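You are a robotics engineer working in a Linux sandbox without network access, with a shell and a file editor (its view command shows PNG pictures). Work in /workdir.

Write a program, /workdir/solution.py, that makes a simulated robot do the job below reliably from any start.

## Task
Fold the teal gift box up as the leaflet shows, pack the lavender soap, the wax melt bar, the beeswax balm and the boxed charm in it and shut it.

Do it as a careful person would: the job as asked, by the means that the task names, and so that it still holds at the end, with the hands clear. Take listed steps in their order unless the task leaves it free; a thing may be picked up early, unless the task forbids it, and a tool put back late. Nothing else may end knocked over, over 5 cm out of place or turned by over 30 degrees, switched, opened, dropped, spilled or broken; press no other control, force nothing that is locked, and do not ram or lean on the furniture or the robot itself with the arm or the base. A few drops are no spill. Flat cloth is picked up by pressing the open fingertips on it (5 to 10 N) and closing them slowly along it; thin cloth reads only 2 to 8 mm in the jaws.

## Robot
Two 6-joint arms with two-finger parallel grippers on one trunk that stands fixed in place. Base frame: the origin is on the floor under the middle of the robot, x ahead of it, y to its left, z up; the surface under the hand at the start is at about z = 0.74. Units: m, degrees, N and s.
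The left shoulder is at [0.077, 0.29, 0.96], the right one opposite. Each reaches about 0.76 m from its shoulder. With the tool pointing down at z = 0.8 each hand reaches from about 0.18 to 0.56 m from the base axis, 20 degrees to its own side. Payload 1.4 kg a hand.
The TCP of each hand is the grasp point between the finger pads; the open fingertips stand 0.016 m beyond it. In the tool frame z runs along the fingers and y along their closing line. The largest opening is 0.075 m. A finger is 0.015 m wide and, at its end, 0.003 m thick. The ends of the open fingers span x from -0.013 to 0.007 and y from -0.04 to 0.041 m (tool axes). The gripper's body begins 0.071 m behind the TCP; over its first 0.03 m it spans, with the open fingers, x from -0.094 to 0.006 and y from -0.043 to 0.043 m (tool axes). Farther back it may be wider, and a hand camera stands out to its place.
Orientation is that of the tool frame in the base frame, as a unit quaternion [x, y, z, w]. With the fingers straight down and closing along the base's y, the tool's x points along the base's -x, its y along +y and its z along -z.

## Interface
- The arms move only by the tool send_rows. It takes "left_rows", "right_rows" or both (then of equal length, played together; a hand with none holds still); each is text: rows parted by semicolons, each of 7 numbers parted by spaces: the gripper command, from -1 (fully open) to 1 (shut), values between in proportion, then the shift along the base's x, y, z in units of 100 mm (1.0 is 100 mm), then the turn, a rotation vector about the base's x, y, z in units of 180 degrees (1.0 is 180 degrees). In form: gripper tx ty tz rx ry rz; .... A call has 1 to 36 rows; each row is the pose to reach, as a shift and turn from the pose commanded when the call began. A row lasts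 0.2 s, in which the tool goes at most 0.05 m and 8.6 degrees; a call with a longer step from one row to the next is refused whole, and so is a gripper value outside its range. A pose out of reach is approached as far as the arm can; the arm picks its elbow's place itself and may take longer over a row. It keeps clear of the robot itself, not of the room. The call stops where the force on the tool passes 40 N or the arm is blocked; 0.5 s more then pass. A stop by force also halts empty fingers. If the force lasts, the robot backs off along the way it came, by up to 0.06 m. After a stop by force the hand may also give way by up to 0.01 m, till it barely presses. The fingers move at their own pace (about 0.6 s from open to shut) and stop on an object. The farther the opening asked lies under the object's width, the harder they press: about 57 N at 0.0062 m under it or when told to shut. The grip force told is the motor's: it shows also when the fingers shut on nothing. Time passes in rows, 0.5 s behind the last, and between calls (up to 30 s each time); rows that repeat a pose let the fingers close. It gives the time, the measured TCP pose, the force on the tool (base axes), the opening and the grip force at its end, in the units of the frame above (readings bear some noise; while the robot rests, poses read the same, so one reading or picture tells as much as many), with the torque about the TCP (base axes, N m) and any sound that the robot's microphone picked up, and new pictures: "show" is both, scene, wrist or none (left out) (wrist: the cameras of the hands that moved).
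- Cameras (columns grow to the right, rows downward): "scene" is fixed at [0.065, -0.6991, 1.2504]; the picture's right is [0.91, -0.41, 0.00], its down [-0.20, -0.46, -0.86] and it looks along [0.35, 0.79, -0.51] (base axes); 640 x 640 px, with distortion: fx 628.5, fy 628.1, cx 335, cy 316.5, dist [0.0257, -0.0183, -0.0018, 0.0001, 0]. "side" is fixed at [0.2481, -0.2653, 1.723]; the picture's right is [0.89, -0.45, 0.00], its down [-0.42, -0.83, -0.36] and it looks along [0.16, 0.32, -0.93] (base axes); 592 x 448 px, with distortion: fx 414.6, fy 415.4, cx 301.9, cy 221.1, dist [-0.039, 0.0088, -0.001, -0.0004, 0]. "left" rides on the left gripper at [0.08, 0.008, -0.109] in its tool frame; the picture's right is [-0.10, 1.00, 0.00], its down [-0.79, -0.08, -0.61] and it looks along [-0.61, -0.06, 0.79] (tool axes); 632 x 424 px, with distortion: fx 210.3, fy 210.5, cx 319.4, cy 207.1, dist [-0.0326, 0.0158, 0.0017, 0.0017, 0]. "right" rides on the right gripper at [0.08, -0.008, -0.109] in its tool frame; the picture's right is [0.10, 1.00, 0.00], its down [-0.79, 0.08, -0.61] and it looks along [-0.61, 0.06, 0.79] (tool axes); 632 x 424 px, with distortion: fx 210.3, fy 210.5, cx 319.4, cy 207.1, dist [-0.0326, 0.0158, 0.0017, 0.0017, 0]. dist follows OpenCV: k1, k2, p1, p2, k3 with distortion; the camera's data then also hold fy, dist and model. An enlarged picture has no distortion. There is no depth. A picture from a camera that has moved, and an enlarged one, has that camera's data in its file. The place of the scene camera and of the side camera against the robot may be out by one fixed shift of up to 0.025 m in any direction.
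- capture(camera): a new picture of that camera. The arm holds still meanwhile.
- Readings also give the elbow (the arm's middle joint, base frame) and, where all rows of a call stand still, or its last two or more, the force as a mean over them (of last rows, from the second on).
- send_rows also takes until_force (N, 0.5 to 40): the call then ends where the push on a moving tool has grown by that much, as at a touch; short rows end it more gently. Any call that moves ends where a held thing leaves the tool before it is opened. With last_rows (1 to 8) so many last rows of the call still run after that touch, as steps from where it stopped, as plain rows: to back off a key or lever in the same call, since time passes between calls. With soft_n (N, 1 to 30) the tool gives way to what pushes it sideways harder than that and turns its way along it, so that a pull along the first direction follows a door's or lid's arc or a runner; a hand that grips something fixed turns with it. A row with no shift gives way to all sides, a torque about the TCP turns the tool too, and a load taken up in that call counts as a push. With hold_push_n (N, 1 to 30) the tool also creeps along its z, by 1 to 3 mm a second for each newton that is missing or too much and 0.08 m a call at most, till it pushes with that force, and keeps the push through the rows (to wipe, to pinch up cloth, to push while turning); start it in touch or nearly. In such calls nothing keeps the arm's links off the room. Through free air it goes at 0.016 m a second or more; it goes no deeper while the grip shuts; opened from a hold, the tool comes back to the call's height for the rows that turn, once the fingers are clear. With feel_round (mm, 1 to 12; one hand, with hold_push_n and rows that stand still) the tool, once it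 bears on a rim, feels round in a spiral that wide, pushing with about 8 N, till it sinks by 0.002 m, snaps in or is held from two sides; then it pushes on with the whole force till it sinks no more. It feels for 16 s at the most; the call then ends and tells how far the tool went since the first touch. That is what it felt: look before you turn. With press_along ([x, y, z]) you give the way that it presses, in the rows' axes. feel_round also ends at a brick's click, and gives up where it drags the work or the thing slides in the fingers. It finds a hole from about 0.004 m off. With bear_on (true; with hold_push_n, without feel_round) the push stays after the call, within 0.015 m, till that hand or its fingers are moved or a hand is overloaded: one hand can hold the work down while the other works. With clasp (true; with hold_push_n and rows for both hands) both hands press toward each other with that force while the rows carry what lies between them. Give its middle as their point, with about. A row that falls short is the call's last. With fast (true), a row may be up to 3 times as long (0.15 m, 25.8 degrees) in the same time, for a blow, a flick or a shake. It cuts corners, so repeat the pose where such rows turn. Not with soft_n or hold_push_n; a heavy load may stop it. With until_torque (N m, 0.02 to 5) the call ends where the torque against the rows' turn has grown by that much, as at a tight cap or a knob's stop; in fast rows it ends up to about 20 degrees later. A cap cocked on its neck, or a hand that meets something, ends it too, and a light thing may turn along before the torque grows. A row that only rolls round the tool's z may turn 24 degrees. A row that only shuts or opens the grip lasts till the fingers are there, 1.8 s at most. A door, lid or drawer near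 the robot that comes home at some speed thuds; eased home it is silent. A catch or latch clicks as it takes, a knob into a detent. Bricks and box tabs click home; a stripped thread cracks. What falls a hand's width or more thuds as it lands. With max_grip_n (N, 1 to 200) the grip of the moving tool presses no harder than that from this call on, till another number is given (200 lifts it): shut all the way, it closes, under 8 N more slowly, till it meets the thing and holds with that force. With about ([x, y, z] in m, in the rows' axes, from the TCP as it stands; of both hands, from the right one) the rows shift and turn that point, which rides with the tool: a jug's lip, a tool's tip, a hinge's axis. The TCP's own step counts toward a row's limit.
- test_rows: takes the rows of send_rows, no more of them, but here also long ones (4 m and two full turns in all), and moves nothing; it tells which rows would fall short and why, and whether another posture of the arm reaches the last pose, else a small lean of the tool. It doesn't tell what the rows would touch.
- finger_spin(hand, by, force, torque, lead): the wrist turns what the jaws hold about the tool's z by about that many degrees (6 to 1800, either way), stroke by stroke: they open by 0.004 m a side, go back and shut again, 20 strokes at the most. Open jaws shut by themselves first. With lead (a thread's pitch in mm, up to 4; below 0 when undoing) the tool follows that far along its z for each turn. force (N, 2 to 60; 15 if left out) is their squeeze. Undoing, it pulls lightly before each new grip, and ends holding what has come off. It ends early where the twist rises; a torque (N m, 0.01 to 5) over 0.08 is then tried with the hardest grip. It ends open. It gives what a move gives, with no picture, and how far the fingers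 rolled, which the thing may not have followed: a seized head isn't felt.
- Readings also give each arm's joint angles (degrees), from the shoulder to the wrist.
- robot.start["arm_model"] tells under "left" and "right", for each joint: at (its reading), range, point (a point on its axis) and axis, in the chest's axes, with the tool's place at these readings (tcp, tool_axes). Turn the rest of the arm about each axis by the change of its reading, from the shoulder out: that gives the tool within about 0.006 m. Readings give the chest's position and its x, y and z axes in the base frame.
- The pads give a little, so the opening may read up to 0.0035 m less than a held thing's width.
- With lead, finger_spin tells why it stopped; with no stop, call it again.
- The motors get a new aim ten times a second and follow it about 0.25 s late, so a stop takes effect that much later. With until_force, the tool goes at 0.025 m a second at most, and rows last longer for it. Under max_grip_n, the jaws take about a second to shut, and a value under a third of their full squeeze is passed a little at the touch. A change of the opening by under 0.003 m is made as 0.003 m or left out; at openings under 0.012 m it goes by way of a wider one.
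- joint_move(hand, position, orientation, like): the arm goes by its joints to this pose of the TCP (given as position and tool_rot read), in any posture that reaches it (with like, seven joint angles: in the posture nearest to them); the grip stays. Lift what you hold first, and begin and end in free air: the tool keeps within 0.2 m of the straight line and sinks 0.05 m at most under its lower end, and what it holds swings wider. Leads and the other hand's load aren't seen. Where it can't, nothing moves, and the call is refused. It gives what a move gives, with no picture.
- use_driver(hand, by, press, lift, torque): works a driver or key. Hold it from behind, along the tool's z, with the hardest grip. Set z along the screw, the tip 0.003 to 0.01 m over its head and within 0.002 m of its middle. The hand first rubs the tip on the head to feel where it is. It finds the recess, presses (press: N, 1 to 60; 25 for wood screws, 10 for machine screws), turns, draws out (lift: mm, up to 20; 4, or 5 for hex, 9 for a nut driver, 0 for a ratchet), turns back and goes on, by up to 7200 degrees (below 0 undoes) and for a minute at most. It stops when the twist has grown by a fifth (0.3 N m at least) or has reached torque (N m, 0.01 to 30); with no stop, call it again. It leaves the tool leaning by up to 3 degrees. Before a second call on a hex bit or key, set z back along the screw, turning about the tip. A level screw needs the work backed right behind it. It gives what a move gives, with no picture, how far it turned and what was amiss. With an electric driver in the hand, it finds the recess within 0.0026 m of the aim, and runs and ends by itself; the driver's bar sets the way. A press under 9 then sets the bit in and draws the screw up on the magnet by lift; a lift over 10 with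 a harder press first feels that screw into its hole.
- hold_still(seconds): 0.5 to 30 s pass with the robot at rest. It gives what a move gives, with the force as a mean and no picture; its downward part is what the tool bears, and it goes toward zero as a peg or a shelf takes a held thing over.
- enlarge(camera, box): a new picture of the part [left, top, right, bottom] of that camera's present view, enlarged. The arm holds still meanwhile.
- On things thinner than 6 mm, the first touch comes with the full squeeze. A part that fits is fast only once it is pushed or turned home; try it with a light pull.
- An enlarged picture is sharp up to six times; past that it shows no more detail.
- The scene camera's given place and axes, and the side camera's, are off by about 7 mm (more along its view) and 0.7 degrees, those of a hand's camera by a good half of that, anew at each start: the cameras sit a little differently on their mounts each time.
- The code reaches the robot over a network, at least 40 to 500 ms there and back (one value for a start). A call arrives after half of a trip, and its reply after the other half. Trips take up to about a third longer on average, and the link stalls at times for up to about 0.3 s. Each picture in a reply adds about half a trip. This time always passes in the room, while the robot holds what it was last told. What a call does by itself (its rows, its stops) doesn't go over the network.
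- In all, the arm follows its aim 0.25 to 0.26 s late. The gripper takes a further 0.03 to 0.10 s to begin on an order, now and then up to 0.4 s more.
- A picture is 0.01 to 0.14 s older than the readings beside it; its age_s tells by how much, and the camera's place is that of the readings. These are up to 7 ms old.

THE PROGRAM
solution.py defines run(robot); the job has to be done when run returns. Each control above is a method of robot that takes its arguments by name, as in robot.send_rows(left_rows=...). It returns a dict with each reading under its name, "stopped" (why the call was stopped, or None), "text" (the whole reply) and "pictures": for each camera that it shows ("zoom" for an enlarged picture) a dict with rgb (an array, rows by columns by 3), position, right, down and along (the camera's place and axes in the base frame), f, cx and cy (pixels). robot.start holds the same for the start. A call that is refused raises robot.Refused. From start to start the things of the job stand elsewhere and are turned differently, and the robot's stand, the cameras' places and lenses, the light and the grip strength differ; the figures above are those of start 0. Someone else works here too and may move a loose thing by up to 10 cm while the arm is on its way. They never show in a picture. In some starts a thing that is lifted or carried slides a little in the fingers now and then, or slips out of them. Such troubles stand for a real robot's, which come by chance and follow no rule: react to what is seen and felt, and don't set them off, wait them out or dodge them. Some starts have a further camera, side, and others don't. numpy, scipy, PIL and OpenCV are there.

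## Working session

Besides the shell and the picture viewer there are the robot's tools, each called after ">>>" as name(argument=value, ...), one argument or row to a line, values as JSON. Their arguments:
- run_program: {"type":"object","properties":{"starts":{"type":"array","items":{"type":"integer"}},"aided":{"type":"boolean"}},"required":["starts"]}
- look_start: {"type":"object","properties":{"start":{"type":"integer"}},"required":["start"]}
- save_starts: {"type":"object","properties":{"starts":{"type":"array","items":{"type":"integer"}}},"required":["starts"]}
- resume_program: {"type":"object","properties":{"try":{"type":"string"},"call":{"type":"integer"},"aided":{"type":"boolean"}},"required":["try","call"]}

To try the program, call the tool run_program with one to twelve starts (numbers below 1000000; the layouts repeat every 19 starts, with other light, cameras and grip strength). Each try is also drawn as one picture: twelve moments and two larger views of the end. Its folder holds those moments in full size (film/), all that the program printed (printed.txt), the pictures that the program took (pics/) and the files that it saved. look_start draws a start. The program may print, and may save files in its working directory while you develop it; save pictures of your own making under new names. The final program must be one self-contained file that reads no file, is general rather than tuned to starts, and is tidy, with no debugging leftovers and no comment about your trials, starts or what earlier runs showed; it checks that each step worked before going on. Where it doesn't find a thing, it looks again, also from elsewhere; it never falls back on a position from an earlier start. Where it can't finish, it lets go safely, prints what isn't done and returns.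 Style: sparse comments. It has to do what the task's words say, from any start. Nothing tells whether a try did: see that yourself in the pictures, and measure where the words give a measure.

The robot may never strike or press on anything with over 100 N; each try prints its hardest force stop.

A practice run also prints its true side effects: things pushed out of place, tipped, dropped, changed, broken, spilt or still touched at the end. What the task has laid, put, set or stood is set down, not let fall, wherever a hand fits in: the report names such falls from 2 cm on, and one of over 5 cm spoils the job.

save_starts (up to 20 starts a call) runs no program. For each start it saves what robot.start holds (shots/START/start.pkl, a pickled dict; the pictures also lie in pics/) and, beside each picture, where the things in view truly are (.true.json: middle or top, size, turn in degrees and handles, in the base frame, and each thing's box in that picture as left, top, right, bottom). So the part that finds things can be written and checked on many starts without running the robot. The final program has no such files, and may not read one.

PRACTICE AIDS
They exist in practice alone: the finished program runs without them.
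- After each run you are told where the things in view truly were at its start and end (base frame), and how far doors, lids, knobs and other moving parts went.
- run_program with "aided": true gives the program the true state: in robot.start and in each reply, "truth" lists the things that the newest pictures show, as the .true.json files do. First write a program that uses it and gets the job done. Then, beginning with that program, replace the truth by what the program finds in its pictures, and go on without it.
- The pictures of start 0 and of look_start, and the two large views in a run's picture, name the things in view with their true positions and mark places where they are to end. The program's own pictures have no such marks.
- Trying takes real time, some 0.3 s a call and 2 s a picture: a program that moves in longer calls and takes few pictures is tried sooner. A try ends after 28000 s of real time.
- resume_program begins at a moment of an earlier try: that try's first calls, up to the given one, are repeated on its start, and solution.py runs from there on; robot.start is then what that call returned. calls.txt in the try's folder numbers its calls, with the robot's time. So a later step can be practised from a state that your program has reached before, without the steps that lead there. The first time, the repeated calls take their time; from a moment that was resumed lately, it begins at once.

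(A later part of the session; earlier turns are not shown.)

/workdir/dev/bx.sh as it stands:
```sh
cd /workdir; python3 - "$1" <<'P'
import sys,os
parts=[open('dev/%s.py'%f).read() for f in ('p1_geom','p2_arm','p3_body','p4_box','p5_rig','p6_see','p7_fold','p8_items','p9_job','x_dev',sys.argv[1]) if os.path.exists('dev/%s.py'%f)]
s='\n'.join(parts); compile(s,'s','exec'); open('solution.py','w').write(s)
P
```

```bash
cd /workdir/dev; cat p9_job.py x_dev.py fake.py
```

```text
# Places of the box: with the lid away from the robot, and with the lid to its right.
LENGTHWISE = frame([0.375, 0, TABLE])
CROSSWISE = frame([0.38, 0.025, TABLE], rz(-90))
LOCKED = {'front wall': 89.5, 'wall top': 81, 'inner wall': 98} \
    | {f'{side} {name}': 90 for side in SIDES for name in ('side', 'front ear')}
SHUT = {'back wall': 88, 'lid': 92, 'lid flap': 87} | {f'{side} back ear': 89 for side in SIDES}
ANY = range(-60, 120, 3)


def survey(rig):
    """Finds the blank, and learns each arm's errors by looking at it from several postures."""
    rig.find_blank()
    for hand in SIDES:
        rig.glance(hand)
    rig.move({hand: [rest_aim(hand)] for hand in SIDES})
    for hand, sign in SIGN.items():
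        flip, trimmed, seen = np.array([1, sign, 1]), False, 0
        middle = np.clip(rig.box.at(40, 0) * flip, [0.36, 0, 0], [0.43, 0.1, 1])
        for shift, yaw, lean in (([-0.03, 0.12, 0.08], 0, [0, 40, 0]), ([0.1, 0.06, 0.1], -20, [-25, 0, 0]),
                                 ([-0.02, 0.03, 0.1], -70, [0, 0, 0]), ([0, 0.1, 0.1], 50, [0, 0, 0])):
            rig.travel(hand, tool_at(frame((middle + shift) * flip, attitude(yaw * sign, lean * flip))), hold=3)
            trimmed = trimmed or rig.find_fingertips(hand)
            seen += rig.glance(hand) is not None
        rig.travel(hand, rest_aim(hand))
        rig.say('surveyed', hand, trimmed, seen)
        if seen < 2:
            raise Trouble(f'the {hand} hand does not see the box')


def clear_table(rig):
    """Sets aside the items that lie where the box is to be folded and turned."""
    search(rig, ITEMS)
    boxes = slide_path(rig.box, LENGTHWISE, 1) + slide_path(Box(LENGTHWISE), CROSSWISE, 1)
    for name in ITEMS:
        for _ in range(5):
            if clearance(rig, name, rig.things[name][:3, 3], boxes) > 0.07:
                break
            shift_item(rig, name, boxes, False)


def bring(rig, goal):
    for _ in range(6):
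        miss = gap(rig.box.pose, goal)
        if np.linalg.norm(miss[:3]) < 0.015 and abs(miss[5]) < 0.08:
            return
        plan = plan_haul(rig, rig.box, goal)
        rig.say('haul', plan.hand, plan.stroke.name, round(plan.score, 2))
        drag(rig, plan.hand, plan.stroke)
    raise Trouble('the box does not slide into place')


def aimed(rig, work, unsure=None):
    recheck(rig, work.hand, unsure)
    return type(work.stroke)(rig.box, *work.stroke.recipe)


def begin(rig, work, pin):
    """Pins the card, and fits the stroke to where the working hand then sees it."""
    press(rig, pin)
    rig.travel(work.hand, work.stroke.keys()[0], hold=2)
    return aimed(rig, work)


def pry_up(rig, name):
    for _ in range(4):
        work = plan_fold(rig, Pry, name, 28)
        rig.say('pry', name, work.hand, round(work.score, 2), work.stroke.recipe[2:])
        make_way(rig, work)
        rig.travel(work.hand, work.stroke.keys()[0], hold=2)
        if lift_edge(rig, work.hand, aimed(rig, work)):
            rig.box = rig.box.bent({name: 12})
            aimed(rig, work, {name: range(8, 30, 2)})
            return
    raise Trouble(f'the {name} does not lift')


def fold_flat(rig, name, top, spots, seconds=4):
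    """Overfolds a panel that lies on the table, so that it stays up."""
    for _ in range(4):
        if rig.box.angles[name] > 0.5 * top:
            return
        if rig.box.angles[name] < 15:
            pry_up(rig, name)
        work = plan_fold(rig, Flip, name, top)
        pin = plan_pin(rig, work, [rig.box.at(*spot, 3) for spot in spots], 22, rig.box)
        rig.plans(name, work, pin)
        turn_over(rig, work.hand, begin(rig, work, pin), rig.box.angles[name], seconds)
        let_up(rig, pin)
        # Folded nearly flat, a side bends its ears back against the card under them.
        ears = [ear for ear, panel in PANELS.items() if panel.parent == name and ear.endswith('ear')]
        rig.box = rig.box.bent({name: SET * top} | dict.fromkeys(ears, -40))
        aimed(rig, work, {name: range(0, 120, 3)} | dict.fromkeys(ears, range(-60, 10, 4)))
    raise Trouble(f'the {name} does not stay up')


def fold_side(rig, side):
    fold_flat(rig, f'{side} side', 156, [(0, -SIGN[side] * y) for y in (25, 45)], 8)


def ease(rig, side):
    try:
        return min(plan_fold(rig, kind, f'{side} side', top).score for kind, top in ((Pry, 28), (Flip, 156)))
    except Trouble:
        return -9


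def fold_sides(rig):
    """The side that is easier to reach goes up where the blank lies, and is the handle to bring it near."""
    if all(rig.box.angles[f'{side} side'] < 70 for side in SIDES):
        fold_side(rig, max(SIDES, key=lambda side: ease(rig, side) + rig.box.angles[f'{side} side'] / 10))
    bring(rig, LENGTHWISE)
    for side in SIDES:
        fold_side(rig, side)


def fold_ear(rig, side, end, top):
    name = f'{side} {end} ear'
    for _ in range(4):
        if rig.box.angles[name] > 52:
            return
        bring(rig, LENGTHWISE)
        work = plan_tuck(rig, rig.box, name, top, (side,))
        spots = [rig.box.at(25 if end == 'front' else -25, -SIGN[side] * 35, 3), rig.box.at(150, -SIGN[side] * 40, 3)]
        pin = plan_pin(rig, work, spots, 14, rig.box)
        rig.plans(name, work, pin)
        swing_in(rig, work.hand, begin(rig, work, pin), 3)
        let_up(rig, pin)
        rig.box = rig.box.bent({name: 0.7 * top})
        aimed(rig, work, {name: ANY})
    raise Trouble(f'the {name} does not stay in')


def fold_ears(rig):
    for side in SIDES:
        fold_ear(rig, side, 'back', 118)
        fold_ear(rig, side, 'front', 105)


def fold_wings(rig):
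    for side in SIDES:
        bring(rig, LENGTHWISE)
        fold_flat(rig, f'{side} lid wing', 168, [(195, -SIGN[side] * y) for y in (5, 20, 35)])


def crease_front(rig):
    """One hand lifts the box by a side wall, so that the other can get under the front and bend it up."""
    work = plan_fold(rig, Roll, 'front wall', 90)
    hand, holder = work.hand, other(work.hand)
    haul = plan_haul(rig, rig.box, rig.box.pose, [holder]).stroke
    rig.travel(hand, rest_aim(hand))
    take_wall(rig, holder, haul)
    rig.travel(hand, work.stroke.keys()[0], hold=2)
    roll = aimed(rig, work)
    roll.crease += 0.055 * rig.box.way(PANELS[haul.name].out)
    rig.move({hand: [roll.place(-0.115, 0.02, 40), roll.place(-0.115, 0.002, 40)]})
    rig.move({holder: [haul.aim(rig.box, up=0.03)]}, step=0.015)
    rig.move({hand: [roll.place(-0.085, 0.002, 40)]}, step=0.015)
    rig.move({holder: [haul.aim(rig.box), haul.aim(rig.box, weight=6)]}, step=0.015)
    rig.move({hand: [roll.lead(angle) for angle in range(10, 61, 10)]}, step=0.01, hold=10)
    rig.move({hand: [roll.lead(30), roll.place(-0.115, 0.03, 40), roll.keys()[0]]})
    leave_wall(rig, holder, haul)
    aimed(rig, work, {'front wall': range(0, 60, 2)})


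def fold_front(rig):
    bring(rig, CROSSWISE)
    crease_front(rig)
    work = plan_fold(rig, Roll, 'front wall', 90)
    pin = plan_pin(rig, work, [rig.box.at(30, y, 3) for y in (0, 40, -40)], 22, rig.box)
    rig.plans('front', work, pin)
    roll = begin(rig, work, pin)
    locked = roll_over(rig, work.hand, roll) and click_home(rig, work.hand, roll)
    if not locked:
        raise Trouble('the tabs have not clicked')
    let_up(rig, pin)
    rig.box = rig.box.bent(LOCKED)
    aimed(rig, work)


def fold_flap(rig):
    bring(rig, CROSSWISE)
    fold_flat(rig, 'lid flap', 105, [(195, 0), (180, 30), (180, -30)], 3)


def raise_back(rig):
    """Lifts the lid by a wing until the back crease takes a set, then leads the back wall upright."""
    bring(rig, CROSSWISE)
    boxes = [rig.box.bent({'back wall': angle, 'lid': 0.12 * angle}) for angle in np.linspace(0, 48, 7)]
    work = plan_fold(rig, Swing, 'back wall', 102)
    hand = work.hand
    lift = best([rated(rig, hand, Haul(boxes, f'{side} lid wing', 0.025, finger, lean * rig.box.way(X)), np.empty((0, 4)))
                 for side in SIDES for finger in (-1, 1) for lean in (0, 10, 20)], 'lift the lid')
    both = lift._replace(balls=np.r_[lift.balls, work.balls], ordered=np.r_[lift.ordered, work.ordered])
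    pin = plan_pin(rig, both, [rig.box.at(x, 0, 3) for x in (0, -20)], 14, rig.box)
    rig.plans('back', work, pin)
    press(rig, pin)
    take_wall(rig, hand, lift.stroke, 10)
    rig.move({hand: [lift.stroke.aim(box) for box in boxes[1:]]}, step=0.02, hold=12)
    rig.move({hand: [lift.stroke.aim(box) for box in boxes[5:1:-1]]}, step=0.02)
    rig.box = rig.box.bent(boxes[2].angles)
    leave_wall(rig, hand, lift.stroke)
    swing = aimed(rig, work, {'back wall': range(0, 40, 2)})
    start = rig.box.angles['back wall'] + rig.box.angles['lid']
    rig.travel(hand, swing.before(start))
    rig.move({hand: [swing.lead(start, back=0.01)] + [swing.lead(a, 1) for a in np.linspace(start, swing.top, 9)]},
             step=0.02, hold=10)
    rig.move({hand: [swing.lead(angle) for angle in (85, 70, 55, 40)] + [swing.before(40)]}, step=0.02)
    rig.box = rig.box.bent({'back wall': 43, 'lid': 1})
    rig.travel(hand, rest_aim(hand))
    let_up(rig, pin)
    rig.look(pin.hand, {'back wall': range(0, 90, 2)})


def pack(rig):
    for _ in range(3):
        for name in ITEMS:
            for _ in range(5):
                if in_box(rig, name):
                    break
                shift_item(rig, name, [rig.box], True)
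        search(rig, ITEMS, [('left', over_box(rig))])
        if all(in_box(rig, name) for name in ITEMS):
            return
    raise Trouble('not everything lies in the box')


def shut_lid(rig):
    bring(rig, CROSSWISE)
    work = plan_fold(rig, Nudge, 'front wall', 108)
    front, back = work.hand, other(work.hand)
    rig.travel(back, rest_aim(back))
    rig.travel(front, work.stroke.guard(0, 0.08), hold=2)
    nudge = aimed(rig, work)
    rig.move({front: [nudge.guard(0.003, 0.056)]}, step=0.015)
    rig.settle(front)
    rig.move({front: [nudge.guard(0.004, 0.048), nudge.guard(0.005, 0.048, 9)]}, step=0.005, hold=2)
    swing = plan_fold(rig, Swing, 'back wall', 180, [back]).stroke
    rig.say('shut', front, work.score, nudge.recipe, swing.recipe)
    start = rig.box.angles['back wall'] + rig.box.angles['lid']
    rig.travel(back, swing.before(start))
    rig.move({back: [swing.lead(start, back=0.01)] + [swing.lead(a, 1) for a in np.linspace(start, 115, 8)]}, step=0.02)
    rig.move({back: [swing.lead(angle, 1.5) for angle in (125, 135, 142, 146)]}, step=0.012)
    rig.move({front: [nudge.guard(0.005, 0.05), nudge.guard(0, 0.058), nudge.guard(-0.035, 0.06), nudge.keys()[0]]},
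             step=0.015)
    rig.move({back: [swing.lead(angle, 2) for angle in (151, 156, swing.AJAR)]}, step=0.008, hold=2)
    rig.note('ajar')
    tuck_flap(rig, front, nudge, back, swing)
    rig.move({front: [nudge.guard(-0.02, 0.1), nudge.flush(0.05)]}, step=0.02)
    rig.settle(front)
    rig.note('over')
    rig.move({front: [nudge.flush(0), nudge.flush(0, 9)], back: [swing.lead(178, brace=1.5)] * 2}, step=0.006, hold=8)
    rig.note('flush')
    rig.move({front: [nudge.flush(0), nudge.flush(0.06)], back: [swing.lead(178), swing.lead(178, back=0.06)]}, step=0.015)
    rig.move({hand: [rest_aim(hand)] for hand in SIDES}, hold=20)
    rig.box = rig.box.bent(SHUT)
    rig.look(front, {'lid': range(40, 100, 3), 'back wall': range(40, 95, 3)})
    if rig.box.angles['back wall'] + rig.box.angles['lid'] < 172:
        raise Trouble('the lid has sprung open')


STEPS = (survey, clear_table, fold_sides, fold_ears, fold_wings, fold_front, fold_flap, raise_back, pack, shut_lid)

import pickle, time
np.set_printoptions(suppress=True, linewidth=200, precision=2)
class Dev(Watcher):
    told={}; loud=False; clicks=0
    def __init__(s,robot):
        s.cams=list(robot.start['pictures']); s.calls=0; s.log=[]; s.truth={}; s.time=0; s.views={h:[] for h in SIDES}; super().__init__(robot); s.take(robot.start)
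    def take(s,r):
        if r.get('pictures'):
            for t in r.get('truth',[]): s.truth[t['name'].replace('teal gift box ','')]=t|{'call':s.calls}
    def call(s,name,**kw):
        r=super().call(name,**kw); s.calls+=1; s.time=r.get('time',s.time); s.take(r)
        s.log.append(dict(call=s.calls,name=name,r=r,q={h:a.q.copy() for h,a in s.arms.items()},order={h:a.order.copy() for h,a in s.arms.items()},pose={h:a.pose() for h,a in s.arms.items()},mount={h:a.mount for h,a in s.arms.items()}))
        extra=[(k+': '+str(v))[:200] for k,v in r.items() if not (k in('stopped','text','time','pictures','truth') or k.startswith(('left_','right_','chest')) or 'joints allow' in k or k=='taken' or 'of its own' in k or k==r['stopped'] or k=='stops so far')]
        if r['stopped'] or extra: print('!',s.calls,(r['stopped'] or '')[:90],extra if not r['stopped'] else '')
        return r
    def checkpoint(s,name):
        pickle.dump(s.__dict__|dict(robot=None,log=[],looks=[],box=(s.box.pose,s.box.angles),arms={h:a.__dict__ for h,a in s.arms.items()}),open(name+'.pkl','wb'))
        print('checkpoint',name,'call',s.calls,'t',s.time)
    @classmethod
    def resume(c,robot,path):
        s=c.__new__(c); s.__dict__.update(pickle.load(open('/workdir/runs/'+path,'rb'))); s.robot=robot; s.box=Box(*s.box)
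        for h,d in list(s.arms.items()): s.arms[h]=Arm.__new__(Arm); s.arms[h].__dict__.update(d)
        return s
    @classmethod
    def at(c,robot,run,call):
        k=next(k for k in pickle.load(open(f'/workdir/runs/{run}/looks.pkl','rb')) if k['call']==call)
        s=c.__new__(c); s.__dict__.update(robot=robot,calls=call,log=[],truth=k['truth'],time=0,clutter={},box=Box(*k['box']),covariance=k['cov'],arms={})
        s.__dict__.update(k.get('more',{}))
        for h,d in k['arms'].items(): s.arms[h]=Arm.__new__(Arm); s.arms[h].__dict__.update(d)
        return s
    def save(s): pickle.dump(s.log,open('log.pkl','wb')); pickle.dump(getattr(s,'looks',[]),open('looks.pkl','wb'))
    def true_box(s):
        b=s.truth['teal gift box']; return Box(frame([*b['centre'][:2],TABLE],rz(b['yaw']+90)),{k:t['now'] for k,t in s.truth.items() if 'now' in t})
    def note(s,*what,cam='side'):
        s.call('capture',camera=cam if cam in s.cams else 'scene'); b=s.truth['teal gift box']
        print(s.calls,*what,b['centre'],b['yaw'],b['tilt'],' '.join(short(k)+'=%d'%s.truth[k]['now'] for k in NAMES[1:] if k in s.truth and s.truth[k]['call']==s.calls and abs(s.truth[k]['now']-s.told.get(k,0))>1.5 and not s.told.update({k:s.truth[k]['now']})))
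    def say(s,*w):
        if w[0]=='  sight':
            t=s.truth.get(w[1])
            if w[2]>0.3: print(s.calls,*w[:3],t and t['call']==s.calls and np.r_[(w[3][:2,3]-t['centre'][:2])*1000,wrap(heading(w[3][:3,0])-t['yaw'],180)].round())
            return
        if 'sweep' not in w[0] or s.loud: print(s.calls,*w)
    def plans(s,name,work,pin): print(name,work.hand,round(work.score,2),work.stroke.recipe[2:],'pin',round(pin.score,2),round(pin.stroke.weight),(carry(invert(s.box.pose),pin.stroke.spot)*1000).round()[:2],pin.stroke.R[:,2])
    def look(s,hand,unsure=None,view=None):
        view=view or s.view(hand); s.looks=getattr(s,'looks',[])
        s.looks.append(dict(call=s.calls,hand=hand,unsure=unsure,box=(s.box.pose,s.box.angles),cov=s.covariance.copy(),arms={h:copy.deepcopy(a.__dict__) for h,a in s.arms.items()},truth=copy.deepcopy(s.truth)))
        fit=super().look(hand,unsure,view); t=s.truth.get('teal gift box'); e=''
        if t and t['call']==s.calls: e=np.r_[(s.box.pose[:2,3]-t['centre'][:2])*1000,wrap(heading(s.box.pose[:3,0])-90-t['yaw'])].round().astype(int)
        tr=lambda k:'/%.0f'%s.truth[k]['now'] if k in s.truth and s.truth[k]['call']==s.calls else ''
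        bad=[k for k in NAMES[1:] if k in (unsure or {}) or tr(k) and abs(s.truth[k]['now']-s.box.angles[k])>4]
        print(s.calls,' look',hand[0],'%d/%d'%support(fit.view,s.box),e,' '.join('%s=%.0f%s~%.0f'%(short(k),s.box.angles[k],tr(k),fit.spread(k)) for k in bad))
        return fit
short=lambda k:''.join(w[0] for w in k.split())+k[-1]
def run_steps(g,first=0,last=99):
    try:
        for step in STEPS[first:last]:
            step(g); g.checkpoint(step.__name__)
        g.note('end',cam='scene')
    except Trouble as e:
        print('TROUBLE',step.__name__,g.calls,e); g.note('end',cam='scene')
    finally: g.save()
# kinematic stand-in for the robot: checks that a program runs through
import pickle,sys,json,glob,os
import numpy as np
os.chdir('/tmp')
exec(compile(open('/workdir/solution.py').read(),'/workdir/solution.py','exec'))
class Fake:
    t=0
    def reply(s):
        r=dict(stopped=None,time=round(s.t,1),text='')
        for h,a in RIG.arms.items():
            q=np.zeros(7); q[Arm.JOINTS]=np.degrees(a.goal); r.update({h+'_joint angles':q,h+'_position':a.fk(a.goal)[:3,3],h+'_opening':a.width or 0.05,h+'_wrist_force':[0,0,0]})
        return r
    def send_rows(s,**kw):
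        for k,v in kw.items():
            if k.endswith('_rows'):
                a=np.array([r.split() for r in v.split(';')],float); d=np.diff(np.vstack([np.zeros(7),a]),axis=0); assert len(a)<=36 and np.linalg.norm(d[:,1:4],axis=1).max()<0.5
        s.t+=0.2*len(a)+0.7; return s.reply()
    def hold_still(s,seconds): s.t+=seconds; return s.reply()
Dev.find_blank=lambda g:setattr(g,'box',g.true_box())
Dev.find_fingertips=lambda g,h:True
def look(g,h,unsure=None,view=None):
    if unsure and 'front wall' in unsure: g.box=g.box.bent({'front wall':20})
    return 1
Dev.look=look; Dev.view=lambda g,h:type('V',(),{})(); Dev.note=lambda *a,**k:0; Dev.save=Dev.checkpoint=lambda *a:0
Item.seek=lambda s,v,c,span:(0,c); Carry.holds=lambda s,a:True
def sight(rig,name,view,centre,span):
    t=rig.truth[name]
    if span<0.3: rig.things[name]=centre
    elif name not in rig.things: rig.things[name]=frame([*t['centre'][:2],TABLE],rz(t['yaw']))
    return True
click_home=lambda *a:True
_say=Dev.say
Dev.say=lambda g,*w: w[0].startswith(('  ','surv','plunge','squeez')) or _say(g,*w)
for k in sys.argv[2:]:
    st=pickle.load(open(f'/workdir/shots/{k}/start.pkl','rb')); T={}
    for f in glob.glob(f'/workdir/shots/{k}/pics/*.true.json'):
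        for t in json.load(open(f))['things']: T[t['name']]=t
    st['truth']=list(T.values()); R=Fake(); R.start=st; RIG=Dev(R); t0=time.time(); print('=====',k)
    run_steps(RIG,0,int(sys.argv[1])); print('time',R.t,RIG.calls,round(time.time()-t0))
```

```bash
cd /workdir; sh dev/bx.sh e16
```

```text
(no output)
```

>>> run_program(
  starts=[0,2,3,6,7,18],
  aided=true,
)

```text
start 0: the program ran to its end; ended at 92 s after 39 calls; force stops 0; side effects: none; picture: runs/065_start0/film.png
truly, at the start (base frame, m): teal gift box middle [0.317, 0.004, 0.741], turned -65.0 degrees; lavender soap middle [0.261, 0.251, 0.749], turned -127.0 degrees; teal gift box inside top [0.319, 0.005, 0.743], turned -65.0 degrees; wax melt bar middle [0.441, 0.378, 0.748], turned -127.0 degrees; beeswax balm middle [0.372, -0.203, 0.749], turned 160.0 degrees; boxed charm middle [0.341, -0.312, 0.748], turned 166.0 degrees; teal gift box right front ear middle [0.274, -0.142, 0.741], turned to -0.0 degrees (shut 90.0, open 0.0); teal gift box right side middle [0.366, -0.099, 0.741], turned to 0.0 degrees (shut 90.0, open 0.0); teal gift box front wall middle [0.228, -0.038, 0.741], turned to -0.0 degrees (shut 90.0, open 0.0); teal gift box wall top middle [0.204, -0.049, 0.741], turned to -0.0 degrees (shut 90.0, open 0.0); teal gift box inner wall middle [0.181, -0.06, 0.741], turned to -0.0 degrees (shut 90.0, open 0.0); teal gift box left side middle [0.268, 0.108, 0.741], turned to 0.0 degrees (shut 90.0, open 0.0); teal gift box left back ear middle [0.358, 0.15, 0.741], turned to 0.0 degrees (shut 90.0, open 0.0); teal gift box right back ear middle [0.455, -0.056, 0.741], turned to 0.0 degrees (shut 90.0, open 0.0); teal gift box back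 wall middle [0.407, 0.047, 0.741], turned to -0.0 degrees (shut 90.0, open 0.0); teal gift box left front ear middle [0.176, 0.064, 0.741], turned to -0.0 degrees (shut 90.0, open 0.0)
truly, at the end (base frame, m): teal gift box middle [0.317, 0.004, 0.741], turned -65.0 degrees; lavender soap middle [0.263, 0.311, 0.749], turned -127.0 degrees; teal gift box inside top [0.319, 0.005, 0.743], turned -65.0 degrees; wax melt bar middle [0.441, 0.378, 0.748], turned -127.0 degrees; beeswax balm middle [0.372, -0.203, 0.749], turned 160.0 degrees; boxed charm middle [0.341, -0.312, 0.748], turned 166.0 degrees; teal gift box left side middle [0.268, 0.108, 0.741], turned to 0.0 degrees (shut 90.0, open 0.0); teal gift box left back ear middle [0.358, 0.15, 0.741], turned to 0.0 degrees (shut 90.0, open 0.0); teal gift box left front ear middle [0.176, 0.064, 0.741], turned to -0.0 degrees (shut 90.0, open 0.0); teal gift box left lid wing middle [0.45, 0.182, 0.741], turned to 0.0 degrees (shut 90.0, open 0.0); teal gift box right front ear middle [0.274, -0.142, 0.741], turned to -0.0 degrees (shut 90.0, open 0.0); teal gift box back wall middle [0.407, 0.047, 0.741], turned to -0.0 degrees (shut 90.0, open 0.0); teal gift box right side middle [0.366, -0.099, 0.741], turned to 0.0 degrees (shut 90.0, open 0.0); teal gift box lid middle [0.492, 0.087, 0.741], turned to 0.0 degrees (shut 90.0, open 0.0); teal gift box front wall middle [0.228, -0.038, 0.741], turned to -0.0 degrees (shut 90.0, open 0.0); teal gift box wall top middle [0.204, -0.049, 0.741], turned to -0.0 degrees (shut 90.0, open 0.0)
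truly, parts that move: teal gift box right front ear turns from 90 (shut) to 0 (open) degrees: -0 at the start, -0 to -0 on the way, -0 at the end; teal gift box right side turns from 90 (shut) to 0 (open) degrees: 0 at the start, 0 to 0 on the way, 0 at the end; teal gift box front wall turns from 90 (shut) to 0 (open) degrees: -0 at the start, -0 to -0 on the way, -0 at the end; teal gift box wall top turns from 90 (shut) to 0 (open) degrees: -0 at the start, -0 to -0 on the way, -0 at the end; teal gift box inner wall turns from 90 (shut) to 0 (open) degrees: -0 at the start, -0 to -0 on the way, -0 at the end; teal gift box left side turns from 90 (shut) to 0 (open) degrees: 0 at the start, 0 to 0 on the way, 0 at the end; teal gift box left back ear turns from 90 (shut) to 0 (open) degrees: 0 at the start, 0 to 0 on the way, 0 at the end; teal gift box right back ear turns from 90 (shut) to 0 (open) degrees: 0 at the start, 0 to 0 on the way, 0 at the end

start 2: the program ran to its end; ended at 521 s after 223 calls; force stops 1, the hardest at 40 N; side effects: gw box is still touched; gw box left front ear is still touched; picture: runs/065_start2/film.png
truly, at the start (base frame, m): teal gift box middle [0.392, -0.037, 0.741], turned 110.0 degrees; lavender soap middle [0.286, 0.209, 0.749], turned 164.0 degrees; teal gift box inside top [0.39, -0.038, 0.743], turned 110.0 degrees; wax melt bar middle [0.603, 0.116, 0.748], turned -96.0 degrees; beeswax balm middle [0.43, -0.444, 0.749], turned -173.0 degrees; boxed charm middle [0.622, -0.157, 0.748], turned 121.0 degrees; teal gift box left back ear middle [0.338, -0.178, 0.741], turned to 0.0 degrees (shut 90.0, open 0.0); teal gift box left side middle [0.431, -0.144, 0.741], turned to 0.0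 degrees (shut 90.0, open 0.0); teal gift box left lid wing middle [0.243, -0.202, 0.741], turned to 0.0 degrees (shut 90.0, open 0.0); teal gift box back wall middle [0.299, -0.071, 0.741], turned to -0.0 degrees (shut 90.0, open 0.0); teal gift box lid middle [0.21, -0.103, 0.741], turned to -0.0 degrees (shut 90.0, open 0.0); teal gift box right back ear middle [0.261, 0.036, 0.741], turned to 0.0 degrees (shut 90.0, open 0.0); teal gift box right side middle [0.353, 0.07, 0.741], turned to 0.0 degrees (shut 90.0, open 0.0); teal gift box left front ear middle [0.527, -0.11, 0.741], turned to -0.0 degrees (shut 90.0, open 0.0); teal gift box right lid wing middle [0.172, -0.006, 0.741], turned to 0.0 degrees (shut 90.0, open 0.0); teal gift box lid flap middle [0.126, -0.133, 0.741], turned to -0.0 degrees (shut 90.0, open 0.0)
truly, at the end (base frame, m): teal gift box middle [0.377, 0.012, 0.741], turned -91.0 degrees; lavender soap middle [0.334, 0.335, 0.749], turned 179.0 degrees; teal gift box inside top [0.379, 0.012, 0.743], turned -91.0 degrees; wax melt bar middle [0.48, 0.33, 0.748], turned 179.0 degrees; beeswax balm middle [0.43, -0.444, 0.749], turned -173.0 degrees; boxed charm middle [0.325, -0.504, 0.748], turned -1.0 degrees; teal gift box left front ear middle [0.284, 0.125, 0.761], turned to -39.8 degrees (shut 90.0, open 0.0); teal gift box right side middle [0.376, -0.079, 0.764], turned to 92.6 degrees (shut 90.0, open 0.0); teal gift box back wall middle [0.476, 0.01, 0.742], turned to 0.0 degrees (shut 90.0, open 0.0); teal gift box right back ear middle [0.468, -0.097, 0.765], turned to -42.3 degrees (shut 90.0, open 0.0); teal gift box left back ear middle [0.452, 0.08, 0.767], turned to 89.4 degrees (shut 90.0, open 0.0); teal gift box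 left side middle [0.378, 0.106, 0.764], turned to 82.5 degrees (shut 90.0, open 0.0); teal gift box front wall middle [0.278, 0.013, 0.742], turned to 0.1 degrees (shut 90.0, open 0.0); teal gift box wall top middle [0.252, 0.013, 0.742], turned to 0.3 degrees (shut 90.0, open 0.0); teal gift box right front ear middle [0.281, -0.097, 0.765], turned to -42.2 degrees (shut 90.0, open 0.0); teal gift box inner wall middle [0.227, 0.014, 0.742], turned to 0.1 degrees (shut 90.0, open 0.0)
truly, parts that move: teal gift box left back ear turns from 90 (shut) to 0 (open) degrees: 0 at the start, -75.6 to 155.5 on the way, 89.4 at the end; teal gift box left side turns from 90 (shut) to 0 (open) degrees: 0 at the start, 0 to 159.8 on the way, 82.5 at the end; teal gift box left lid wing turns from 90 (shut) to 0 (open) degrees: 0 at the start, 0 to 0 on the way, 0 at the end; teal gift box back wall turns from 90 (shut) to 0 (open) degrees: -0 at the start, -1 to -0 on the way, 0 at the end; teal gift box lid turns from 90 (shut) to 0 (open) degrees: -0 at the start, -0.2 to 0.2 on the way, -0 at the end; teal gift box right back ear turns from 90 (shut) to 0 (open) degrees: 0 at the start, -75.2 to 0.9 on the way, -42.3 at the end; teal gift box right side turns from 90 (shut) to 0 (open) degrees: 0 at the start, 0 to 159.6 on the way, 92.6 at the end; teal gift box left front ear turns from 90 (shut) to 0 (open) degrees: -0 at the start, -75.7 to -0 on the way, -39.8 at the end

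start 3: the program ran to its end; ended at 255 s after 138 calls; force stops 0; side effects: gw box is still touched; gw box left side is still touched; picture: runs/065_start3/film.png
truly, at the start (base frame, m): teal gift box middle [0.512, 0.178, 0.741], turned 81.0 degrees; lavender soap middle [0.413, 0.386, 0.749], turned 7.0 degrees; teal gift box inside top [0.51, 0.178, 0.743], turned 81.0 degrees; wax melt bar middle [0.531, 0.382, 0.748], turned -126.0 degrees; beeswax balm middle [0.708, 0.029, 0.749], turned 81.0 degrees; boxed charm middle [0.396, -0.087, 0.748], turned -54.0 degrees; teal gift box right lid wing middle [0.334, 0.31, 0.741], turned to 0.0 degrees (shut 90.0, open 0.0); teal gift box lid middle [0.321, 0.207, 0.741], turned to -0.0 degrees (shut 90.0, open 0.0); teal gift box lid flap middle [0.233, 0.22, 0.741], turned to -0.0 degrees (shut 90.0, open 0.0); teal gift box back wall middle [0.414, 0.193, 0.741], turned to -0.0 degrees (shut 90.0, open 0.0); teal gift box right back ear middle [0.432, 0.306, 0.741], turned to 0.0 degrees (shut 90.0, open 0.0); teal gift box left lid wing middle [0.303, 0.105, 0.741], turned to 0.0 degrees (shut 90.0, open 0.0); teal gift box left back ear middle [0.398, 0.08, 0.741], turned to 0.0 degrees (shut 90.0, open 0.0); teal gift box right side middle [0.529, 0.291, 0.741], turned to 0.0 degrees (shut 90.0, open 0.0); teal gift box left side middle [0.495, 0.065, 0.741], turned to 0.0 degrees (shut 90.0, open 0.0); teal gift box front wall middle [0.61, 0.163, 0.741], turned to -0.0 degrees (shut 90.0, open 0.0)
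truly, at the end (base frame, m): teal gift box middle [0.514, 0.173, 0.742], turned 81.0 degrees; lavender soap middle [0.334, 0.502, 0.749], turned -4.0 degrees; teal gift box inside top [0.512, 0.173, 0.743], turned 81.0 degrees; wax melt bar middle [0.482, 0.503, 0.748], turned 179.0 degrees; beeswax balm middle [0.489, -0.423, 0.749], turned 80.0 degrees; boxed charm middle [0.331, -0.425, 0.748], turned 1.0 degrees; teal gift box left side middle [0.496, 0.062, 0.751], turned to 24.0 degrees (shut 90.0, open 0.0); teal gift box right side middle [0.532, 0.286, 0.741], turned to 0.2 degrees (shut 90.0, open 0.0); teal gift box front wall middle [0.612, 0.158, 0.742], turned to 0.0 degrees (shut 90.0, open 0.0); teal gift box left front ear middle [0.597, 0.047, 0.751], turned to 0.0 degrees (shut 90.0, open 0.0); teal gift box back wall middle [0.416, 0.189, 0.742], turned to 0.1 degrees (shut 90.0, open 0.0); teal gift box left back ear middle [0.399, 0.078, 0.751], turned to 0.0 degrees (shut 90.0, open 0.0); teal gift box wall top middle [0.637, 0.154, 0.742], turned to -0.0 degrees (shut 90.0, open 0.0); teal gift box right front ear middle [0.632, 0.27, 0.741], turned to 0.0 degrees (shut 90.0, open 0.0); teal gift box right back ear middle [0.434, 0.301, 0.742], turned to 0.0 degrees (shut 90.0, open 0.0); teal gift box inner wall middle [0.663, 0.15, 0.742], turned to -0.0 degrees (shut 90.0, open 0.0)
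truly, parts that move: teal gift box right lid wing turns from 90 (shut) to 0 (open) degrees: 0 at the start, 0 to 0 on the way, 0 at the end; teal gift box lid turns from 90 (shut) to 0 (open) degrees: -0 at the start, -0 to -0 on the way, -0 at the end; teal gift box lid flap turns from 90 (shut) to 0 (open) degrees: -0 at the start, -0 to -0 on the way, -0 at the end; teal gift box back wall turns from 90 (shut) to 0 (open) degrees: -0 at the start, -0 to 0.1 on the way, 0.1 at the end; teal gift box right back ear turns from 90 (shut) to 0 (open) degrees: 0 at the start, 0 to 0 on the way, 0 at the end; teal gift box left lid wing turns from 90 (shut) to 0 (open) degrees: 0 at the start, 0 to 0 on the way, 0 at the end; teal gift box left back ear turns from 90 (shut) to 0 (open) degrees: 0 at the start, 0 to 0 on the way, 0 at the end; teal gift box right side turns from 90 (shut) to 0 (open) degrees: 0 at the start, 0 to 0.2 on the way, 0.2 at the end

start 6: the program ran to its end; ended at 631 s after 326 calls; force stops 1, the hardest at 40 N; side effects: gw box right side is still touched; picture: runs/065_start6/film.png
truly, at the start (base frame, m): teal gift box middle [0.386, -0.015, 0.741], turned -100.0 degrees; lavender soap middle [0.34, 0.211, 0.749], turned -44.0 degrees; teal gift box inside top [0.388, -0.015, 0.743], turned -100.0 degrees; wax melt bar middle [0.445, 0.23, 0.748], turned -3.0 degrees; beeswax balm middle [0.358, -0.214, 0.749], turned -13.0 degrees; boxed charm middle [0.567, -0.224, 0.748], turned -34.0 degrees; teal gift box right front ear middle [0.267, -0.11, 0.741], turned to -0.0 degrees (shut 90.0, open 0.0); teal gift box left front ear middle [0.305, 0.115, 0.741], turned to -0.0 degrees (shut 90.0, open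 0.0); teal gift box right side middle [0.367, -0.127, 0.741], turned to 0.0 degrees (shut 90.0, open 0.0); teal gift box left side middle [0.406, 0.098, 0.741], turned to 0.0 degrees (shut 90.0, open 0.0); teal gift box front wall middle [0.288, 0.002, 0.741], turned to -0.0 degrees (shut 90.0, open 0.0); teal gift box wall top middle [0.263, 0.006, 0.741], turned to -0.0 degrees (shut 90.0, open 0.0); teal gift box inner wall middle [0.238, 0.011, 0.741], turned to -0.0 degrees (shut 90.0, open 0.0); teal gift box right back ear middle [0.464, -0.144, 0.741], turned to 0.0 degrees (shut 90.0, open 0.0); teal gift box left back ear middle [0.503, 0.081, 0.741], turned to 0.0 degrees (shut 90.0, open 0.0); teal gift box back wall middle [0.484, -0.032, 0.741], turned to -0.0 degrees (shut 90.0, open 0.0)
truly, at the end (base frame, m): teal gift box middle [0.38, 0.021, 0.756], turned -180.0 degrees; lavender soap middle [0.323, 0.324, 0.749], turned -1.0 degrees; teal gift box inside top [0.38, 0.019, 0.758], turned -180.0 degrees; wax melt bar middle [0.477, 0.324, 0.748], turned -1.0 degrees; beeswax balm middle [0.48, -0.514, 0.749], turned -13.0 degrees; boxed charm middle [0.375, -0.426, 0.748], turned 0.0 degrees; teal gift box right side middle [0.288, 0.021, 0.793], turned to 78.0 degrees (shut 90.0, open 0.0); teal gift box right back ear middle [0.314, -0.054, 0.794], turned to 86.3 degrees (shut 90.0, open 0.0); teal gift box inner wall middle [0.38, 0.172, 0.757], turned to -0.0 degrees (shut 90.0, open 0.0); teal gift box wall top middle [0.38, 0.146, 0.757], turned to -0.0 degrees (shut 90.0, open 0.0); teal gift box front wall middle [0.38, 0.12, 0.756], turned to 0.7 degrees (shut 90.0, open 0.0); teal gift box right front ear middle [0.316, 0.1, 0.794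], turned to 77.8 degrees (shut 90.0, open 0.0); teal gift box back wall middle [0.38, -0.078, 0.756], turned to -0.7 degrees (shut 90.0, open 0.0); teal gift box left front ear middle [0.445, 0.099, 0.768], turned to 81.8 degrees (shut 90.0, open 0.0); teal gift box left back ear middle [0.448, -0.053, 0.768], turned to 88.6 degrees (shut 90.0, open 0.0); teal gift box right lid wing middle [0.3, -0.175, 0.785], turned to 100.5 degrees (shut 90.0, open 0.0)
truly, parts that move: teal gift box right front ear turns from 90 (shut) to 0 (open) degrees: -0 at the start, -76.4 to 135.3 on the way, 77.8 at the end; teal gift box left front ear turns from 90 (shut) to 0 (open) degrees: -0 at the start, -76.2 to 141.7 on the way, 81.8 at the end; teal gift box right side turns from 90 (shut) to 0 (open) degrees: 0 at the start, 0 to 160 on the way, 78 at the end; teal gift box left side turns from 90 (shut) to 0 (open) degrees: 0 at the start, 0 to 160 on the way, 91.1 at the end; teal gift box front wall turns from 90 (shut) to 0 (open) degrees: -0 at the start, -0 to 0.8 on the way, 0.7 at the end; teal gift box wall top turns from 90 (shut) to 0 (open) degrees: -0 at the start, -0 to -0 on the way, -0 at the end; teal gift box inner wall turns from 90 (shut) to 0 (open) degrees: -0 at the start, -0 to -0 on the way, -0 at the end; teal gift box right back ear turns from 90 (shut) to 0 (open) degrees: 0 at the start, -76.4 to 151.7 on the way, 86.3 at the end

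start 7: the program ran to its end; ended at 152 s after 81 calls; force stops 0; side effects: none; picture: runs/065_start7/film.png
truly, at the start (base frame, m): teal gift box middle [0.457, 0.132, 0.741], turned -113.0 degrees; lavender soap middle [0.707, 0.303, 0.749], turned 79.0 degrees; teal gift box inside top [0.459, 0.132, 0.743], turned -113.0 degrees; wax melt bar middle [0.43, 0.363, 0.748], turned 57.0 degrees; beeswax balm middle [0.419, -0.232, 0.749], turned 100.0 degrees; boxed charm middle [0.402, -0.069, 0.748], turned -81.0 degrees; teal gift box inner wall middle [0.318, 0.191, 0.741], turned to 0.0 degrees (shut 90.0, open 0.0); teal gift box wall top middle [0.342, 0.181, 0.741], turned to -0.0 degrees (shut 90.0, open 0.0); teal gift box right front ear middle [0.319, 0.067, 0.741], turned to -0.0 degrees (shut 90.0, open 0.0); teal gift box left front ear middle [0.408, 0.277, 0.741], turned to -0.0 degrees (shut 90.0, open 0.0); teal gift box front wall middle [0.366, 0.171, 0.741], turned to -0.0 degrees (shut 90.0, open 0.0); teal gift box right side middle [0.413, 0.027, 0.741], turned to 0.0 degrees (shut 90.0, open 0.0); teal gift box left side middle [0.502, 0.238, 0.741], turned to 0.0 degrees (shut 90.0, open 0.0); teal gift box right back ear middle [0.504, -0.011, 0.741], turned to 0.0 degrees (shut 90.0, open 0.0); teal gift box left back ear middle [0.592, 0.199, 0.741], turned to 0.0 degrees (shut 90.0, open 0.0); teal gift box back wall middle [0.549, 0.094, 0.741], turned to -0.0 degrees (shut 90.0, open 0.0)
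truly, at the end (base frame, m): teal gift box middle [0.463, 0.159, 0.742], turned -113.0 degrees; lavender soap middle [0.707, 0.303, 0.749], turned 79.0 degrees; teal gift box inside top [0.465, 0.158, 0.743], turned -113.0 degrees; wax melt bar middle [0.43, 0.363, 0.748], turned 57.0 degrees; beeswax balm middle [0.475, -0.416, 0.749], turned 100.0 degrees; boxed charm middle [0.325, -0.416, 0.748], turned -180.0 degrees; teal gift box right side middle [0.419, 0.054, 0.744], turned to 6.2 degrees (shut 90.0, open 0.0); teal gift box right back ear middle [0.51, 0.016, 0.744], turned to 0.1 degrees (shut 90.0, open 0.0); teal gift box right front ear middle [0.325, 0.094, 0.744], turned to 0.0 degrees (shut 90.0, open 0.0); teal gift box back wall middle [0.555, 0.12, 0.742], turned to 0.0 degrees (shut 90.0, open 0.0); teal gift box front wall middle [0.372, 0.198, 0.742], turned to 0.1 degrees (shut 90.0, open 0.0); teal gift box wall top middle [0.348, 0.208, 0.742], turned to -0.0 degrees (shut 90.0, open 0.0); teal gift box inner wall middle [0.324, 0.218, 0.742], turned to -0.0 degrees (shut 90.0, open 0.0); teal gift box right lid wing middle [0.603, -0.013, 0.742], turned to 0.0 degrees (shut 90.0, open 0.0); teal gift box lid middle [0.641, 0.084, 0.742], turned to -0.0 degrees (shut 90.0, open 0.0); teal gift box left side middle [0.508, 0.264, 0.742], turned to 0.0 degrees (shut 90.0, open 0.0)
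truly, parts that move: teal gift box inner wall turns from 90 (shut) to 0 (open) degrees: 0 at the start, 0 to 0 on the way, -0 at the end; teal gift box wall top turns from 90 (shut) to 0 (open) degrees: -0 at the start, -0 to -0 on the way, -0 at the end; teal gift box right front ear turns from 90 (shut) to 0 (open) degrees: -0 at the start, -0 to -0 on the way, 0 at the end; teal gift box left front ear turns from 90 (shut) to 0 (open) degrees: -0 at the start, -0 to -0 on the way, -0 at the end; teal gift box front wall turns from 90 (shut) to 0 (open) degrees: -0 at the start, -0 to 0.1 on the way, 0.1 at the end; teal gift box right side turns from 90 (shut) to 0 (open) degrees: 0 at the start, 0 to 23.4 on the way, 6.2 at the end; teal gift box left side turns from 90 (shut) to 0 (open) degrees: 0 at the start, 0 to 0 on the way, 0 at the end; teal gift box right back ear turns from 90 (shut) to 0 (open) degrees: 0 at the start, 0 to 0.1 on the way, 0.1 at the end

start 18: the program ran to its end; ended at 658 s after 322 calls; force stops 1, the hardest at 40 N; side effects: gw box is still touched; picture: runs/065_start18/film.png
truly, at the start (base frame, m): teal gift box middle [0.355, -0.111, 0.741], turned -101.0 degrees; lavender soap middle [0.336, 0.12, 0.749], turned 60.0 degrees; teal gift box inside top [0.357, -0.112, 0.743], turned -101.0 degrees; wax melt bar middle [0.526, 0.078, 0.748], turned -99.0 degrees; beeswax balm middle [0.238, -0.351, 0.749], turned -151.0 degrees; boxed charm middle [0.493, -0.354, 0.748], turned 60.0 degrees; teal gift box left front ear middle [0.277, 0.02, 0.741], turned to -0.0 degrees (shut 90.0, open 0.0); teal gift box right side middle [0.333, -0.223, 0.741], turned to 0.0 degrees (shut 90.0, open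 0.0); teal gift box right back ear middle [0.43, -0.242, 0.741], turned to 0.0 degrees (shut 90.0, open 0.0); teal gift box left side middle [0.377, 0.001, 0.741], turned to 0.0 degrees (shut 90.0, open 0.0); teal gift box front wall middle [0.257, -0.092, 0.741], turned to -0.0 degrees (shut 90.0, open 0.0); teal gift box wall top middle [0.232, -0.087, 0.741], turned to -0.0 degrees (shut 90.0, open 0.0); teal gift box inner wall middle [0.207, -0.082, 0.741], turned to 0.0 degrees (shut 90.0, open 0.0); teal gift box right front ear middle [0.233, -0.203, 0.741], turned to -0.0 degrees (shut 90.0, open 0.0); teal gift box right lid wing middle [0.527, -0.251, 0.741], turned to 0.0 degrees (shut 90.0, open 0.0); teal gift box back wall middle [0.452, -0.131, 0.741], turned to -0.0 degrees (shut 90.0, open 0.0)
truly, at the end (base frame, m): teal gift box middle [0.388, 0.018, 0.741], turned 179.0 degrees; lavender soap middle [0.323, 0.326, 0.749], turned -1.0 degrees; teal gift box inside top [0.388, 0.016, 0.743], turned 179.0 degrees; wax melt bar middle [0.476, 0.326, 0.748], turned -1.0 degrees; beeswax balm middle [0.238, -0.351, 0.749], turned -151.0 degrees; boxed charm middle [0.493, -0.354, 0.748], turned 60.0 degrees; teal gift box inner wall middle [0.389, 0.087, 0.766], turned to 102.6 degrees (shut 90.0, open 0.0); teal gift box front wall middle [0.389, 0.094, 0.764], turned to 89.6 degrees (shut 90.0, open 0.0); teal gift box wall top middle [0.389, 0.091, 0.787], turned to 76.2 degrees (shut 90.0, open 0.0); teal gift box left front ear middle [0.452, 0.09, 0.764], turned to 89.6 degrees (shut 90.0, open 0.0); teal gift box back wall middle [0.387, -0.082, 0.742], turned to 0.3 degrees (shut 90.0, open 0.0); teal gift box right front ear middle [0.326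, 0.092, 0.764], turned to 89.6 degrees (shut 90.0, open 0.0); teal gift box right back ear middle [0.321, -0.054, 0.764], turned to 91.6 degrees (shut 90.0, open 0.0); teal gift box left back ear middle [0.453, -0.055, 0.764], turned to 92.7 degrees (shut 90.0, open 0.0); teal gift box right side middle [0.297, 0.019, 0.764], turned to 90.1 degrees (shut 90.0, open 0.0); teal gift box left side middle [0.48, 0.016, 0.764], turned to 90.1 degrees (shut 90.0, open 0.0)
truly, parts that move: teal gift box left front ear turns from 90 (shut) to 0 (open) degrees: -0 at the start, -74.2 to 143.2 on the way, 89.6 at the end; teal gift box right side turns from 90 (shut) to 0 (open) degrees: 0 at the start, 0 to 159.6 on the way, 90.1 at the end; teal gift box right back ear turns from 90 (shut) to 0 (open) degrees: 0 at the start, -74.9 to 157.9 on the way, 91.6 at the end; teal gift box left side turns from 90 (shut) to 0 (open) degrees: 0 at the start, 0 to 159.3 on the way, 90.1 at the end; teal gift box front wall turns from 90 (shut) to 0 (open) degrees: -0 at the start, -0.1 to 90.6 on the way, 89.6 at the end; teal gift box wall top turns from 90 (shut) to 0 (open) degrees: -0 at the start, -0.1 to 97.8 on the way, 76.2 at the end; teal gift box inner wall turns from 90 (shut) to 0 (open) degrees: 0 at the start, -0.1 to 110.3 on the way, 102.6 at the end; teal gift box right front ear turns from 90 (shut) to 0 (open) degrees: -0 at the start, -74.9 to 140.1 on the way, 89.6 at the end
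```

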